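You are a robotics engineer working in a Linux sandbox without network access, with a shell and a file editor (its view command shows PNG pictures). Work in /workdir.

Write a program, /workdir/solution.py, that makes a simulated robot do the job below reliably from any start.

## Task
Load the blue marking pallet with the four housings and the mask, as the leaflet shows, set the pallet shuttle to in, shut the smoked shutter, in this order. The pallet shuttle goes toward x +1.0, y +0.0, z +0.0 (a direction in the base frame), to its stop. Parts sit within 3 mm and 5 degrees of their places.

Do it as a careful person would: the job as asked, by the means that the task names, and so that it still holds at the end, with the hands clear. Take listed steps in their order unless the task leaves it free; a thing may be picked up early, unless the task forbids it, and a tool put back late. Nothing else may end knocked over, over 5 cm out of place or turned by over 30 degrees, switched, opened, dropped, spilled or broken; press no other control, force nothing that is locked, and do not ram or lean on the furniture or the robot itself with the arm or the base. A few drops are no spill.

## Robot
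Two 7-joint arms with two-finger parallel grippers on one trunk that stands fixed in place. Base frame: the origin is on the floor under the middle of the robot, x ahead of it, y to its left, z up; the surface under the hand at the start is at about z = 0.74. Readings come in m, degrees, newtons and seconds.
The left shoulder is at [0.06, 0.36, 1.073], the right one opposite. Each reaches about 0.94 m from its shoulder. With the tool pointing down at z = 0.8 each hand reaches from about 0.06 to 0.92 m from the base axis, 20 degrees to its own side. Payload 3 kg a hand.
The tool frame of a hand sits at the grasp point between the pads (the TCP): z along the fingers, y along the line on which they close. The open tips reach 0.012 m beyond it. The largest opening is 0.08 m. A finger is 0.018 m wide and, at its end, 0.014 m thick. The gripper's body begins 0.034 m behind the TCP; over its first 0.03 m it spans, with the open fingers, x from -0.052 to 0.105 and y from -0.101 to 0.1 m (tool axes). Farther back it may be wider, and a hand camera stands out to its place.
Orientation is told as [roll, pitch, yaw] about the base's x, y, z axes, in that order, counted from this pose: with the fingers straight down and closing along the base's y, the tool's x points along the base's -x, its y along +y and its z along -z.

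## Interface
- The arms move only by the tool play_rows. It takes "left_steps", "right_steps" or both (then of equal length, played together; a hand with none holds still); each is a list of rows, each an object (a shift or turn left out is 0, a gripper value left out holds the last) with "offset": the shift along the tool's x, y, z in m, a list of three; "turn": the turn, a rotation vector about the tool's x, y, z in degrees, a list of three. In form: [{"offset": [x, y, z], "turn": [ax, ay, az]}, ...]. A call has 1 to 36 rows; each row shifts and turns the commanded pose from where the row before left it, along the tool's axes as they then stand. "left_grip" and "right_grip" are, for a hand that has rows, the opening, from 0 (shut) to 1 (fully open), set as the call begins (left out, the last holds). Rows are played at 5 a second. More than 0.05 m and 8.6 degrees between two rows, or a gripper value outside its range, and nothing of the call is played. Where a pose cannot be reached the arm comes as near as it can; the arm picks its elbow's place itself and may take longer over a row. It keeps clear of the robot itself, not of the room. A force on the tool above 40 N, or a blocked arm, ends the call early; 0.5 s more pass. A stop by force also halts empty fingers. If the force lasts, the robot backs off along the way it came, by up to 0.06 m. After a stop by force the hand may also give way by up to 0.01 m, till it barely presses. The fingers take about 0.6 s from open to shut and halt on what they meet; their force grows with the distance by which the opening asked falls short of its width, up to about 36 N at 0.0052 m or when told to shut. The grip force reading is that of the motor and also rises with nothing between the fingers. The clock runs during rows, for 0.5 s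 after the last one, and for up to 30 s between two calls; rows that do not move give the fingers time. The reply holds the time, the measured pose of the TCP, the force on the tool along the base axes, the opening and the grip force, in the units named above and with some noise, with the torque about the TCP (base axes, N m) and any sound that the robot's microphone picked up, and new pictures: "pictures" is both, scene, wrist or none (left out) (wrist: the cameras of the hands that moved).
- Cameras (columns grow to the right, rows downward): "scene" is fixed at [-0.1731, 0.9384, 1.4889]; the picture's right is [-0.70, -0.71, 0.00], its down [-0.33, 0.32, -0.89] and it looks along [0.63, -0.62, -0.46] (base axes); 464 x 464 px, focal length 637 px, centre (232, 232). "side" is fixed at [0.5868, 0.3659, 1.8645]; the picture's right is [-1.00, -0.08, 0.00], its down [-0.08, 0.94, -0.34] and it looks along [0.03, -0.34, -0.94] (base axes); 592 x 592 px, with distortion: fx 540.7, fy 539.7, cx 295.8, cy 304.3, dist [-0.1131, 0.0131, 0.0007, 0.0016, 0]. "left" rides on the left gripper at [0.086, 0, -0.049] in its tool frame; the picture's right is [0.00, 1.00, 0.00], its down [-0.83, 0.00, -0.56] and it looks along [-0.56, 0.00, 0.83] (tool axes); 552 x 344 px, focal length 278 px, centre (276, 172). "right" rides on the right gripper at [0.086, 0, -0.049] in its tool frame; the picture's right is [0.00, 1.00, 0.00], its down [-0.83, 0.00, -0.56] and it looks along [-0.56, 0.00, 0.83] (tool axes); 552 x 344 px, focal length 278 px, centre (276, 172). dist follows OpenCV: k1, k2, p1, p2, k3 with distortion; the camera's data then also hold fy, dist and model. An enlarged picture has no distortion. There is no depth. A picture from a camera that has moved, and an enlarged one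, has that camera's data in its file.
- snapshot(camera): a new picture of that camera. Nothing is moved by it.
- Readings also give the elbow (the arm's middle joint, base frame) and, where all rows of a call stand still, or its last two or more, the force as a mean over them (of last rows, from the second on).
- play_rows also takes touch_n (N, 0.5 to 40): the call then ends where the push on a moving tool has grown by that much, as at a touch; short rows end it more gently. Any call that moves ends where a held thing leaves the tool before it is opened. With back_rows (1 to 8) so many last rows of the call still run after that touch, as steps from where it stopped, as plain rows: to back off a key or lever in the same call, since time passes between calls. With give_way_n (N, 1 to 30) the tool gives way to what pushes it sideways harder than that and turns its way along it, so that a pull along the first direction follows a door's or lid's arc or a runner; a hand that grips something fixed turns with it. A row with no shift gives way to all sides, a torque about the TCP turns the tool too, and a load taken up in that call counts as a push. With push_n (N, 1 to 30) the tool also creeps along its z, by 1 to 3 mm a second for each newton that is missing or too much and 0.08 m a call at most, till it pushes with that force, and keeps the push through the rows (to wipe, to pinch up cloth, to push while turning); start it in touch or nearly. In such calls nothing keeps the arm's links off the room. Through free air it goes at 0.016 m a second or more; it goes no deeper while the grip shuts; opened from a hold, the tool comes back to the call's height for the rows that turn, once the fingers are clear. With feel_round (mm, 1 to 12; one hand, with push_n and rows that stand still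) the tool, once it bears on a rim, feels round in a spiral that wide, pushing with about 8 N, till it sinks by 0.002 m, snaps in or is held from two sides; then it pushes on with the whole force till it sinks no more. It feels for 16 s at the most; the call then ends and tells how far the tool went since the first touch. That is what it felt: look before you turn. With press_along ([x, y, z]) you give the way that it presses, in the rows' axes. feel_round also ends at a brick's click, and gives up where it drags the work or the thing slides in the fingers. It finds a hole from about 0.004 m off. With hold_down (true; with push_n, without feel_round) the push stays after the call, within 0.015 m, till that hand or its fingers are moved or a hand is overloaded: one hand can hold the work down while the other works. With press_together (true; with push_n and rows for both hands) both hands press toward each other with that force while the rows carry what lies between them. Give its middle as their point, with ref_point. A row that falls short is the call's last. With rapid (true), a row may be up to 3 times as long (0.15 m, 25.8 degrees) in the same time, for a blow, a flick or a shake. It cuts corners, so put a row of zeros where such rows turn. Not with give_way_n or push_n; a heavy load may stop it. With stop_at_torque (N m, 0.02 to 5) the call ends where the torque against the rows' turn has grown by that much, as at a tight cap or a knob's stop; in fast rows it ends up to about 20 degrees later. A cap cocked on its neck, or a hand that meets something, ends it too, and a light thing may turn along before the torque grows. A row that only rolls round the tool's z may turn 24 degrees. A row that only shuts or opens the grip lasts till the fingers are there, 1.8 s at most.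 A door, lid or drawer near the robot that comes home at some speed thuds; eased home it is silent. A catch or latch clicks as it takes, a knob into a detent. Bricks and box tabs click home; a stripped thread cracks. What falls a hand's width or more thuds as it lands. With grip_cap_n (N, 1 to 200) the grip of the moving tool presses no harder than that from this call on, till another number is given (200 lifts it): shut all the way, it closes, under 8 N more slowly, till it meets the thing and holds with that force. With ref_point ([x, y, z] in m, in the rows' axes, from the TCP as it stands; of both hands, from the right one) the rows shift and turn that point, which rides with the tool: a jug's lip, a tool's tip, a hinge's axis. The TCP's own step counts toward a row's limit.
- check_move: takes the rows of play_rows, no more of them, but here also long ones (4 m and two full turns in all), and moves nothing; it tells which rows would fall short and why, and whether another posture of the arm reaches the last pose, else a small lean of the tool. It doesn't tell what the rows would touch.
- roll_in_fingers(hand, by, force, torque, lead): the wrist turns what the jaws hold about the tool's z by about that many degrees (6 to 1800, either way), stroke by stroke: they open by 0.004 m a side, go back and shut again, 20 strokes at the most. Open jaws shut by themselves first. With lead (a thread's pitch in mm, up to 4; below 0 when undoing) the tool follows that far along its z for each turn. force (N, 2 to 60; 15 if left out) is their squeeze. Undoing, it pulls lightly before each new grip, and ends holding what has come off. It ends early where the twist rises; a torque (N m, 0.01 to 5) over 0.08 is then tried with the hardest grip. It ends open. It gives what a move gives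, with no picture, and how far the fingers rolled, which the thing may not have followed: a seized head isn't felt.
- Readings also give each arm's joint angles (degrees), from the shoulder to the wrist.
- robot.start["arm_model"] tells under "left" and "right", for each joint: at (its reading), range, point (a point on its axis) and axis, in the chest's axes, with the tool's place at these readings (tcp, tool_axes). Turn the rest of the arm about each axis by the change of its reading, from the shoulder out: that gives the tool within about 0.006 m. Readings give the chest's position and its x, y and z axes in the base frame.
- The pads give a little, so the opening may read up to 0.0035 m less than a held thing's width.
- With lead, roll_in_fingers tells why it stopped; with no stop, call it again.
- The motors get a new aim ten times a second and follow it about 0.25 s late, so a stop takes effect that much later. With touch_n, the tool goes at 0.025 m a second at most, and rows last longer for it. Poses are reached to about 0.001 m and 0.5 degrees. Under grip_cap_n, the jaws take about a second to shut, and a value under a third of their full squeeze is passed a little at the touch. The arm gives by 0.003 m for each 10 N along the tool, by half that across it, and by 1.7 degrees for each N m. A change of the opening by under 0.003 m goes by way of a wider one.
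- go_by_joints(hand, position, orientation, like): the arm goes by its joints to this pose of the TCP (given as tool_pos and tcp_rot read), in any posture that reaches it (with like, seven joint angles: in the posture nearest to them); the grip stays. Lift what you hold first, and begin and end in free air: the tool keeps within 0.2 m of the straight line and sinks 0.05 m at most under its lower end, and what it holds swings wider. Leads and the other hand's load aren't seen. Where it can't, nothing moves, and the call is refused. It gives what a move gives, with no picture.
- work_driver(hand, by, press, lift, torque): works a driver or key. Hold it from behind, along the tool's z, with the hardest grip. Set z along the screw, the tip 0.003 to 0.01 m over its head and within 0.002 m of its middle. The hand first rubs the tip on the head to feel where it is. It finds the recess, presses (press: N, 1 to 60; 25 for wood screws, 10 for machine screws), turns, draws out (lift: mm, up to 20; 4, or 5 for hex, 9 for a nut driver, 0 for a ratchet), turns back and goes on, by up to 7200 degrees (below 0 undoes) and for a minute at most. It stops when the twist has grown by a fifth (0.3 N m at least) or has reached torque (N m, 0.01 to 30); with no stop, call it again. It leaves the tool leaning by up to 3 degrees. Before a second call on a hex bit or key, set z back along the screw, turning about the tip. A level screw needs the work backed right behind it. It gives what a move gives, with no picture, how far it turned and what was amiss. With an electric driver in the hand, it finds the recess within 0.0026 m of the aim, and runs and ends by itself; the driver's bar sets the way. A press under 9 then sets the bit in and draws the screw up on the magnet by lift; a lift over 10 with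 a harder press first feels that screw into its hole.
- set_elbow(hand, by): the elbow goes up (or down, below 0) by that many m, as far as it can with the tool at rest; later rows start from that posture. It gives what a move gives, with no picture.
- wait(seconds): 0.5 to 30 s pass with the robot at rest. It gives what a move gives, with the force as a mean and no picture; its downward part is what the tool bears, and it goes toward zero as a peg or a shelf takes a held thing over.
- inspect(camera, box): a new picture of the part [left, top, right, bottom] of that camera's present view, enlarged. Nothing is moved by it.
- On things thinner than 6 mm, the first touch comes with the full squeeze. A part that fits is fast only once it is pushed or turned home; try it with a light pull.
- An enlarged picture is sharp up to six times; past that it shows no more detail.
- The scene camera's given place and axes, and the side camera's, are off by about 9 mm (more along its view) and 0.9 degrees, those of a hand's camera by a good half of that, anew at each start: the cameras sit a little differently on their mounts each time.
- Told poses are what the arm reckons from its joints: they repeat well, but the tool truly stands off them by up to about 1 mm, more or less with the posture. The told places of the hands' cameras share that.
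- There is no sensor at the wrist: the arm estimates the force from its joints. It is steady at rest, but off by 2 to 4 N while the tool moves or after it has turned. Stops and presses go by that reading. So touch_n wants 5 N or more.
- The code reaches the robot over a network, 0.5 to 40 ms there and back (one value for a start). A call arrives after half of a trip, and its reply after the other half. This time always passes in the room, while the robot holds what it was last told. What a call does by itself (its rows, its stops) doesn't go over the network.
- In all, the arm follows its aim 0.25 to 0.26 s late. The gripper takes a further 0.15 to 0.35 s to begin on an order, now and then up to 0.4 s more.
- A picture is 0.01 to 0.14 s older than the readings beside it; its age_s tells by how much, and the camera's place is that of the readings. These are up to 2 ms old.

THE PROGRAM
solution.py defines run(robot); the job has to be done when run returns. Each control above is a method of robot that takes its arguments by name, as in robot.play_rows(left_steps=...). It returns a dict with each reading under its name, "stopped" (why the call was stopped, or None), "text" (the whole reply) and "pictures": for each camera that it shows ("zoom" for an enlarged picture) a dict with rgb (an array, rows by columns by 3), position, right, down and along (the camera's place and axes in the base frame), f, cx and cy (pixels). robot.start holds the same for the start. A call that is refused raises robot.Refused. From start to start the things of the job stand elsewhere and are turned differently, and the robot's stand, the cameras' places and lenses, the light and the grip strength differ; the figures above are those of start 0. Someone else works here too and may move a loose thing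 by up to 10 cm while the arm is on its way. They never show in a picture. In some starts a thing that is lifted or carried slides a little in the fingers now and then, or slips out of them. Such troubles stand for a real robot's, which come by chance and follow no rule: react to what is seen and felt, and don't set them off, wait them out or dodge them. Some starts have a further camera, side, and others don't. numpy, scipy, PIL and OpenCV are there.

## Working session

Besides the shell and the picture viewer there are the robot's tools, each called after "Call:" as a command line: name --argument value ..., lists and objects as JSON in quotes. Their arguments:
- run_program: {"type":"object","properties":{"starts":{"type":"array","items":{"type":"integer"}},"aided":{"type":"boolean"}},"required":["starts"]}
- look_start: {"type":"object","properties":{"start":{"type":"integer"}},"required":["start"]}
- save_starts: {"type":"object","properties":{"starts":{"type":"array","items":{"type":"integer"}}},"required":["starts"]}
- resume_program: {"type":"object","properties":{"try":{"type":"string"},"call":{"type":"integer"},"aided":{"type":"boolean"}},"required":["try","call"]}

Start 0 reads:
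clock: 0.0
left_tool_pos: [0.4475, 0.2947, 1.1538]
left_tcp_rot: [0.0, 0.0, 0.0]
left_force: [0.0, 0.0, 0.0]
left_torque: [0.0, 0.0, 0.0]
left_finger_gap: 0.08
left_grip_force: 0.1
left_joint angles: [3.9, -30.2, 4.7, 136.2, 2.5, 74.0, 7.3]
left_elbow: [-0.0282, 0.3591, 1.3869]
right_tool_pos: [0.5663, -0.1081, 1.1365]
right_tcp_rot: [0.0, 0.0, 0.0]
right_force: [0.0, 0.0, 0.0]
right_torque: [0.0, 0.0, 0.0]
right_finger_gap: 0.08
right_grip_force: 0.1
right_joint angles: [22.1, 0.8, 4.4, 107.8, -0.1, 71.4, 26.5]
right_elbow: [0.138, -0.321, 1.3879]
chest position: [-0.0001, -0.0001, 1.0731]
chest axes: [[1.0, 0.0, 0.0], [0.0, 1.0, 0.0], [0.0, 0.0, 1.0]]
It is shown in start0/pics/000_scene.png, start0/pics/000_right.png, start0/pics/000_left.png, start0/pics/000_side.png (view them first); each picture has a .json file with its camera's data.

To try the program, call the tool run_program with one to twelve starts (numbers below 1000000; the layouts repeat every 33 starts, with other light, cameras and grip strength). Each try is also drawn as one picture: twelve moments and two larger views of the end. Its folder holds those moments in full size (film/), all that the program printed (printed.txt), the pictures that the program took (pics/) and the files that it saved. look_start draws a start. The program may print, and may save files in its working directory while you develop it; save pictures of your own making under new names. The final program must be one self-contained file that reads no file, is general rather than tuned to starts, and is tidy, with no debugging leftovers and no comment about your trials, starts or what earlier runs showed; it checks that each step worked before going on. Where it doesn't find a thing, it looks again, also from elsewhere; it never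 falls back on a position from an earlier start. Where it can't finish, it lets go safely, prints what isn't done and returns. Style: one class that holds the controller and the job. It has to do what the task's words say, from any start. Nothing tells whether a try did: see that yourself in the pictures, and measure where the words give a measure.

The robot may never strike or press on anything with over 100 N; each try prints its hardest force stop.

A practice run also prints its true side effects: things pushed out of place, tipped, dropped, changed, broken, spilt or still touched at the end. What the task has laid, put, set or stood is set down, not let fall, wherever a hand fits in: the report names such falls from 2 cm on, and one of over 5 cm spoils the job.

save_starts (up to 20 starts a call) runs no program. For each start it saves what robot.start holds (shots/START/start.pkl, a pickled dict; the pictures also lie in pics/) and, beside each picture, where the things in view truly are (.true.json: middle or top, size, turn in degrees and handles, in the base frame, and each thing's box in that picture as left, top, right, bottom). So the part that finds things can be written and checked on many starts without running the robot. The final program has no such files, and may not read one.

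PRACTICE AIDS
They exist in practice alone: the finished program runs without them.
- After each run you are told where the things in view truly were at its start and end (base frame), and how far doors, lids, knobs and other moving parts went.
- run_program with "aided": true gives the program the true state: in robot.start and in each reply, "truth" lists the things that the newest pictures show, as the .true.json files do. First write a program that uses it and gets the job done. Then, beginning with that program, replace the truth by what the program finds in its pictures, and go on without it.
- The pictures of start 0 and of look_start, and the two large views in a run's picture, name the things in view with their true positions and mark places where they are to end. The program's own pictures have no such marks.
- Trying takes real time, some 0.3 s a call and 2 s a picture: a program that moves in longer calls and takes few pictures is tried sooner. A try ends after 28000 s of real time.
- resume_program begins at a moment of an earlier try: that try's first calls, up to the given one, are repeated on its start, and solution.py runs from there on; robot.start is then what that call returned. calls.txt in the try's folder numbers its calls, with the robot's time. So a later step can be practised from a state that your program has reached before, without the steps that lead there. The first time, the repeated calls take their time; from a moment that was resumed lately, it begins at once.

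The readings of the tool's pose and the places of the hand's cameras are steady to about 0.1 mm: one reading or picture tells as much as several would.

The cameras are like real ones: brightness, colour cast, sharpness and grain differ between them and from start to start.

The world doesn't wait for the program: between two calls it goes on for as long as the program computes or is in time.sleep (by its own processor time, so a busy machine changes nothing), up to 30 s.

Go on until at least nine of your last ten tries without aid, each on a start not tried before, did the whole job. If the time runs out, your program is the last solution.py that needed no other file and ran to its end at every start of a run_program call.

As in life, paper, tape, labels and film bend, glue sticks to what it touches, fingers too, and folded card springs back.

```bash
cd /workdir; ls -laR . | head -50; cat start0/pics/*.json; nproc; free -g; python3 -c "import cv2, scipy, numpy; print(cv2.__version__, scipy.__version__, numpy.__version__)"; pip list 2>/dev/null
```

```text
.:
total 16
drwxr-xr-x  4 agent agent 4096 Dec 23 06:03 .
drwxr-xr-x 22 root  root  4096 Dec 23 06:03 ..
drwxr-xr-x  2 agent agent 4096 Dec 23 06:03 pics
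drwxr-xr-x  3 agent agent 4096 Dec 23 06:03 start0

./pics:
total 8
drwxr-xr-x 2 agent agent 4096 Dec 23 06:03 .
drwxr-xr-x 4 agent agent 4096 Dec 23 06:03 ..

./start0:
total 12
drwxr-xr-x 3 agent agent 4096 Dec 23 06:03 .
drwxr-xr-x 4 agent agent 4096 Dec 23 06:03 ..
drwxr-xr-x 2 agent agent 4096 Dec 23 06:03 pics

./start0/pics:
total 1312
drwxr-xr-x 2 agent agent   4096 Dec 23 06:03 .
drwxr-xr-x 3 agent agent   4096 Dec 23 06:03 ..
-rw-r--r-- 1 agent agent    193 Jan  1  1970 000_left.json
-rw-r--r-- 1 agent agent 291549 Jan  1  1970 000_left.png
-rw-r--r-- 1 agent agent    197 Jan  1  1970 000_right.json
-rw-r--r-- 1 agent agent 257989 Jan  1  1970 000_right.png
-rw-r--r-- 1 agent agent    198 Jan  1  1970 000_scene.json
-rw-r--r-- 1 agent agent 338905 Jan  1  1970 000_scene.png
-rw-r--r-- 1 agent agent    277 Jan  1  1970 000_side.json
-rw-r--r-- 1 agent agent 425209 Jan  1  1970 000_side.png
{"position": [0.3612, 0.2937, 1.2017], "right": [-0.0, 1.0, 0.0003], "down": [0.8269, -0.0002, 0.5624], "along": [0.5624, 0.0003, -0.8269], "f": 278.5, "cx": 276.0, "cy": 172.0, "age_s": 0.046}{"position": [0.4797, -0.1068, 1.1861], "right": [-0.0001, 1.0, 0.0006], "down": [0.8271, -0.0003, 0.5621], "along": [0.5621, 0.0006, -0.8271], "f": 278.5, "cx": 276.0, "cy": 172.0, "age_s": 0.047}{"position": [-0.1731, 0.9384, 1.4889], "right": [-0.7041, -0.7101, 0.0], "down": [-0.327, 0.3242, -0.8877], "along": [0.6303, -0.625, -0.4605], "f": 637.4, "cx": 232.0, "cy": 232.0, "age_s": 0.054}{"position": [0.5868, 0.3659, 1.8645], "right": [-0.9966, -0.0828, 0.0], "down": [-0.0779, 0.9384, -0.3367], "along": [0.0279, -0.3356, -0.9416], "f": 540.7, "cx": 295.8, "cy": 304.3, "fy": 539.7, "dist": [-0.1131, 0.0131, 0.0007, 0.0016, 0], "model": "radial", "age_s": 0.105}2
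               total        used        free      shared  buff/cache   available
Mem:               3           0           3           0           0           3
Swap:              0           0           0
4.12.0 1.16.1 2.3.5
```

View /workdir/start0/pics/000_scene.png

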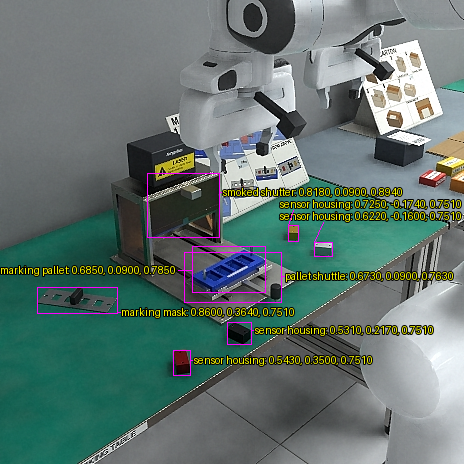

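View /workdir/start0/pics/000_side.png

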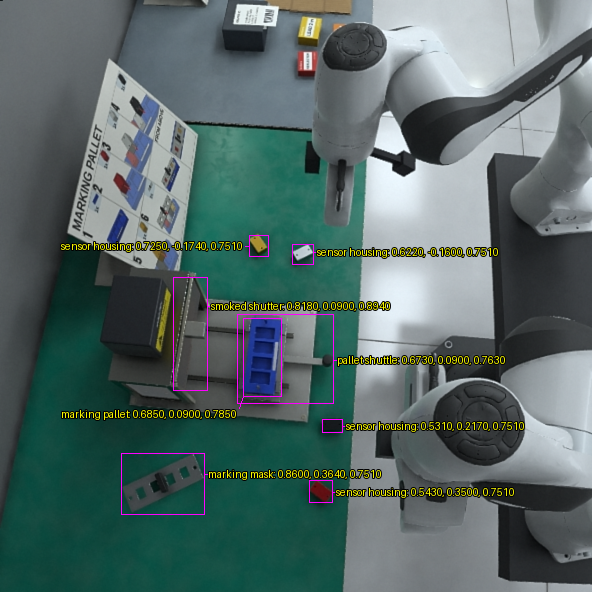

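View /workdir/start0/pics/000_left.png

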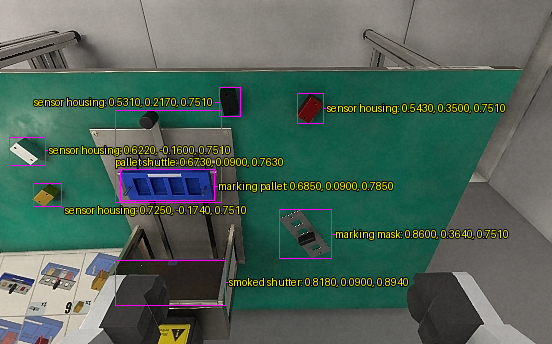

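View /workdir/start0/pics/000_right.png

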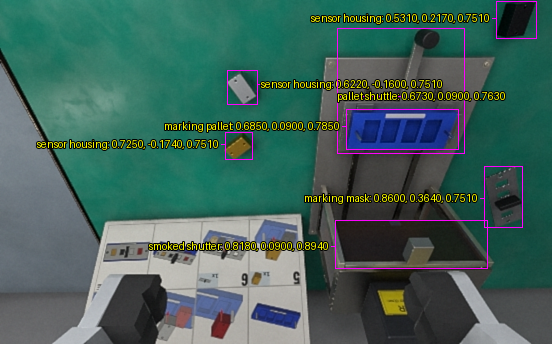

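Call:
save_starts --starts '[0,1,2,3,4,5,6,7,8,9,10,11,12,13,14,15,16,17,18,19]'

```text
shots/0: start.pkl, pics/000_scene.true.json, pics/000_right.true.json, pics/000_left.true.json, pics/000_side.true.json
shots/1: start.pkl, pics/000_scene.true.json, pics/000_right.true.json, pics/000_left.true.json, pics/000_side.true.json
shots/2: start.pkl, pics/000_scene.true.json, pics/000_right.true.json, pics/000_left.true.json, pics/000_side.true.json
shots/3: start.pkl, pics/000_scene.true.json, pics/000_right.true.json, pics/000_left.true.json, pics/000_side.true.json
shots/4: start.pkl, pics/000_scene.true.json, pics/000_right.true.json, pics/000_left.true.json, pics/000_side.true.json
shots/5: start.pkl, pics/000_scene.true.json, pics/000_right.true.json, pics/000_left.true.json, pics/000_side.true.json
shots/6: start.pkl, pics/000_scene.true.json, pics/000_right.true.json, pics/000_left.true.json, pics/000_side.true.json
shots/7: start.pkl, pics/000_scene.true.json, pics/000_right.true.json, pics/000_left.true.json, pics/000_side.true.json
shots/8: start.pkl, pics/000_scene.true.json, pics/000_right.true.json, pics/000_left.true.json, pics/000_side.true.json
shots/9: start.pkl, pics/000_scene.true.json, pics/000_right.true.json, pics/000_left.true.json, pics/000_side.true.json
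shots/10: start.pkl, pics/000_scene.true.json, pics/000_right.true.json, pics/000_left.true.json, pics/000_side.true.json
shots/11: start.pkl, pics/000_scene.true.json, pics/000_right.true.json, pics/000_left.true.json, pics/000_side.true.json
shots/12: start.pkl, pics/000_scene.true.json, pics/000_right.true.json, pics/000_left.true.json, pics/000_side.true.json
shots/13: start.pkl, pics/000_scene.true.json, pics/000_right.true.json, pics/000_left.true.json, pics/000_side.true.json
shots/14: start.pkl, pics/000_scene.true.json, pics/000_right.true.json, pics/000_left.true.json, pics/000_side.true.json
shots/15: start.pkl, pics/000_scene.true.json, pics/000_right.true.json, pics/000_left.true.json, pics/000_side.true.json
shots/16: start.pkl, pics/000_scene.true.json, pics/000_right.true.json, pics/000_left.true.json, pics/000_side.true.json
shots/17: start.pkl, pics/000_scene.true.json, pics/000_right.true.json, pics/000_left.true.json, pics/000_side.true.json
shots/18: start.pkl, pics/000_scene.true.json, pics/000_right.true.json, pics/000_left.true.json, pics/000_side.true.json
shots/19: start.pkl, pics/000_scene.true.json, pics/000_right.true.json, pics/000_left.true.json, pics/000_side.true.json
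```

```bash
cd /workdir; ls -R shots/0 shots/1; cat shots/0/pics/000_side.true.json; echo; python3 -c "
import pickle
d=pickle.load(open('shots/0/start.pkl','rb'))
for k,v in d.items():
    if k=='pictures':
        for c,p in v.items(): print(c,{a:(b if a!='rgb' else b.shape) for a,b in p.items()})
    else: print(k,':',v)
"
```

```text
shots/0:
pics
start.pkl

shots/0/pics:
000_left.json
000_left.png
000_left.true.json
000_right.json
000_right.png
000_right.true.json
000_scene.json
000_scene.png
000_scene.true.json
000_side.json
000_side.png
000_side.true.json

shots/1:
pics
start.pkl

shots/1/pics:
000_left.json
000_left.png
000_left.true.json
000_right.json
000_right.png
000_right.true.json
000_scene.json
000_scene.png
000_scene.true.json
000_side.json
000_side.png
000_side.true.json
{"time_s": 0.0, "things": [{"name": "sensor housing", "centre": [0.543, 0.35, 0.751], "size": [0.024, 0.04, 0.022], "yaw": 58.0, "tilt": 0, "foot_top_z": [0.74, 0.762], "box": [309, 480, 332, 502]}, {"name": "sensor housing", "centre": [0.622, -0.16, 0.751], "size": [0.024, 0.04, 0.022], "yaw": 123.0, "tilt": 0, "foot_top_z": [0.74, 0.762], "box": [292, 244, 313, 264]}, {"name": "sensor housing", "centre": [0.531, 0.217, 0.751], "size": [0.024, 0.04, 0.022], "yaw": -84.0, "tilt": 0, "foot_top_z": [0.74, 0.762], "box": [322, 419, 342, 432]}, {"name": "sensor housing", "centre": [0.725, -0.174, 0.751], "size": [0.024, 0.04, 0.022], "yaw": -142.0, "tilt": 0, "foot_top_z": [0.74, 0.762], "box": [249, 235, 268, 256]}, {"name": "marking mask", "centre": [0.86, 0.364, 0.751], "size": [0.158, 0.054, 0.023], "yaw": 31.0, "tilt": 0, "foot_top_z": [0.74, 0.763], "box": [121, 453, 204, 514]}, {"name": "pallet shuttle", "centre": [0.673, 0.09, 0.763], "handles": [[0.55, 0.09, 0.782]], "moves": "slides",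 "axis": [1.0, 0.0, 0.0], "now": 0.0, "shut_open": [0.0, 0.195], "box": [237, 314, 333, 403]}, {"name": "smoked shutter", "centre": [0.818, 0.09, 0.894], "handles": [[0.796, 0.09, 0.922]], "moves": "slides", "axis": [0.0, 0.0, 1.0], "now": 0.0846, "shut_open": [0.0, 0.085], "box": [173, 277, 207, 390]}, {"name": "marking pallet", "centre": [0.685, 0.09, 0.785], "size": [0.16, 0.064, 0.039], "yaw": -90.0, "tilt": 0, "foot_top_z": [0.766, 0.805], "box": [243, 318, 281, 396]}]}
stopped : None
text : clock: 0.0
left_tool_pos: [0.4475, 0.2947, 1.1538]
left_tcp_rot: [0.0, 0.0, 0.0]
left_force: [0.0, 0.0, 0.0]
left_torque: [0.0, 0.0, 0.0]
left_finger_gap: 0.08
left_grip_force: 0.1
left_joint angles: [3.9, -30.2, 4.7, 136.2, 2.5, 74.0, 7.3]
left_elbow: [-0.0282, 0.3591, 1.3869]
right_tool_pos: [0.5663, -0.1081, 1.1365]
right_tcp_rot: [0.0, 0.0, 0.0]
right_force: [0.0, 0.0, 0.0]
right_torque: [0.0, 0.0, 0.0]
right_finger_gap: 0.08
right_grip_force: 0.1
right_joint angles: [22.1, 0.8, 4.4, 107.8, -0.1, 71.4, 26.5]
right_elbow: [0.138, -0.321, 1.3879]
chest position: [-0.0001, -0.0001, 1.0731]
chest axes: [[1.0, 0.0, 0.0], [0.0, 1.0, 0.0], [0.0, 0.0, 1.0]]
clock : 0.0
left_tool_pos : [0.4475, 0.2947, 1.1538]
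left_tcp_rot : [0.0, 0.0, 0.0]
left_force : [0.0, 0.0, 0.0]
left_torque : [0.0, 0.0, 0.0]
left_finger_gap : 0.08
left_grip_force : 0.1
left_joint angles : [3.9, -30.2, 4.7, 136.2, 2.5, 74.0, 7.3]
left_elbow : [-0.0282, 0.3591, 1.3869]
right_tool_pos : [0.5663, -0.1081, 1.1365]
right_tcp_rot : [0.0, 0.0, 0.0]
right_force : [0.0, 0.0, 0.0]
right_torque : [0.0, 0.0, 0.0]
right_finger_gap : 0.08
right_grip_force : 0.1
right_joint angles : [22.1, 0.8, 4.4, 107.8, -0.1, 71.4, 26.5]
right_elbow : [0.138, -0.321, 1.3879]
chest position : [-0.0001, -0.0001, 1.0731]
chest axes : [[1.0, 0.0, 0.0], [0.0, 1.0, 0.0], [0.0, 0.0, 1.0]]
scene {'position': array([-0.1731,  0.9384,  1.4889]), 'right': array([-0.7041, -0.7101,  0.    ]), 'down': array([-0.327 ,  0.3242, -0.8877]), 'along': array([ 0.6303, -0.625 , -0.4605]), 'f': 637.4, 'cx': 232.0, 'cy': 232.0, 'age_s': 0.054, 'rgb': (464, 464, 3)}
right {'position': array([ 0.4797, -0.1068,  1.1861]), 'right': array([-1.e-04,  1.e+00,  6.e-04]), 'down': array([ 8.271e-01, -3.000e-04,  5.621e-01]), 'along': array([ 5.621e-01,  6.000e-04, -8.271e-01]), 'f': 278.5, 'cx': 276.0, 'cy': 172.0, 'age_s': 0.047, 'rgb': (344, 552, 3)}
left {'position': array([0.3612, 0.2937, 1.2017]), 'right': array([-0.e+00,  1.e+00,  3.e-04]), 'down': array([ 8.269e-01, -2.000e-04,  5.624e-01]), 'along': array([ 5.624e-01,  3.000e-04, -8.269e-01]), 'f': 278.5, 'cx': 276.0, 'cy': 172.0, 'age_s': 0.046, 'rgb': (344, 552, 3)}
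side {'position': array([0.5868, 0.3659, 1.8645]), 'right': array([-0.9966, -0.0828,  0.    ]), 'down': array([-0.0779,  0.9384, -0.3367]), 'along': array([ 0.0279, -0.3356, -0.9416]), 'f': 540.7, 'cx': 295.8, 'cy': 304.3, 'fy': 539.7, 'dist': array([-0.1131,  0.0131,  0.0007,  0.0016,  0.    ]), 'model': 'radial', 'age_s': 0.105, 'rgb': (592, 592, 3)}
arm_model : {'left': {'at': [3.92, -30.21, 4.71, 136.16, 2.48, 73.95, 7.31], 'range': [[-164.0, 164.0], [-99.0, 99.0], [-164.0, 164.0], [6.0, 174.0], [-164.0, 164.0], [-33.0, 179.0], [-209.0, 119.0]], 'point': [[0.06, 0.36, 0.0], [0.06, 0.36, 0.0], [-0.0986, 0.3709, 0.2731], [-0.0282, 0.3593, 0.3145], [0.36, 0.3059, 0.2877], [0.36, 0.3059, 0.2877], [0.4473, 0.2946, 0.1808]], 'axis': [[0.0, 0.0, -1.0], [0.0684, 0.9977, 0.0], [0.502, -0.0344, -0.8642], [0.1389, 0.9894, 0.0413], [-0.9534, 0.1223, 0.2759], [0.1272, 0.9919, -0.0002], [-0.0005, 0.0003, 1.0]], 'slides': [False, False, False, False, False, False, False], 'tcp': [0.4474, 0.2946, 0.0808], 'tool_axes': [[-1.0, 0.0, -0.0005], [0.0, 1.0, -0.0003], [0.0005, -0.0003, -1.0]]}, 'right': {'at': [22.09, 0.84, 4.4, 107.76, -0.07, 71.4, 26.5], 'range': [[-164.0, 164.0], [-99.0, 99.0], [-164.0, 164.0], [6.0, 174.0], [-164.0, 164.0], [-33.0, 179.0], [-209.0, 119.0]], 'point': [[0.06, -0.36, 0.0], [0.06, -0.36, 0.0], [0.0643, -0.3583, 0.316], [0.1381, -0.3215, 0.3148], [0.4874, -0.1474, 0.2705], [0.4874, -0.1474, 0.2705], [0.5661, -0.1081, 0.1635]], 'axis': [[0.0, 0.0, 1.0], [-0.3761, 0.9266, 0.0], [0.0135, 0.0055, 0.9999], [-0.446, 0.895, 0.0011], [0.8481, 0.423, -0.3189], [-0.4464, 0.8949, 0.0], [0.0001, 0.0, -1.0]], 'slides': [False, False, False, False, False, False, False], 'tcp': [0.5662, -0.1081, 0.0635], 'tool_axes': [[-1.0, -0.0003, -0.0001], [-0.0003, 1.0, 0.0], [0.0001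, 0.0, -1.0]]}}
```

Call:
save_starts --starts '[20,21,22,23,24,25,26,27,28,29,30,31,32]'

```text
shots/20: start.pkl, pics/000_scene.true.json, pics/000_right.true.json, pics/000_left.true.json, pics/000_side.true.json
shots/21: start.pkl, pics/000_scene.true.json, pics/000_right.true.json, pics/000_left.true.json, pics/000_side.true.json
shots/22: start.pkl, pics/000_scene.true.json, pics/000_right.true.json, pics/000_left.true.json, pics/000_side.true.json
shots/23: start.pkl, pics/000_scene.true.json, pics/000_right.true.json, pics/000_left.true.json, pics/000_side.true.json
shots/24: start.pkl, pics/000_scene.true.json, pics/000_right.true.json, pics/000_left.true.json, pics/000_side.true.json
shots/25: start.pkl, pics/000_scene.true.json, pics/000_right.true.json, pics/000_left.true.json, pics/000_side.true.json
shots/26: start.pkl, pics/000_scene.true.json, pics/000_right.true.json, pics/000_left.true.json, pics/000_side.true.json
shots/27: start.pkl, pics/000_scene.true.json, pics/000_right.true.json, pics/000_left.true.json, pics/000_side.true.json
shots/28: start.pkl, pics/000_scene.true.json, pics/000_right.true.json, pics/000_left.true.json, pics/000_side.true.json
shots/29: start.pkl, pics/000_scene.true.json, pics/000_right.true.json, pics/000_left.true.json, pics/000_side.true.json
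shots/30: start.pkl, pics/000_scene.true.json, pics/000_right.true.json, pics/000_left.true.json, pics/000_side.true.json
shots/31: start.pkl, pics/000_scene.true.json, pics/000_right.true.json, pics/000_left.true.json, pics/000_side.true.json
shots/32: start.pkl, pics/000_scene.true.json, pics/000_right.true.json, pics/000_left.true.json, pics/000_side.true.json
```

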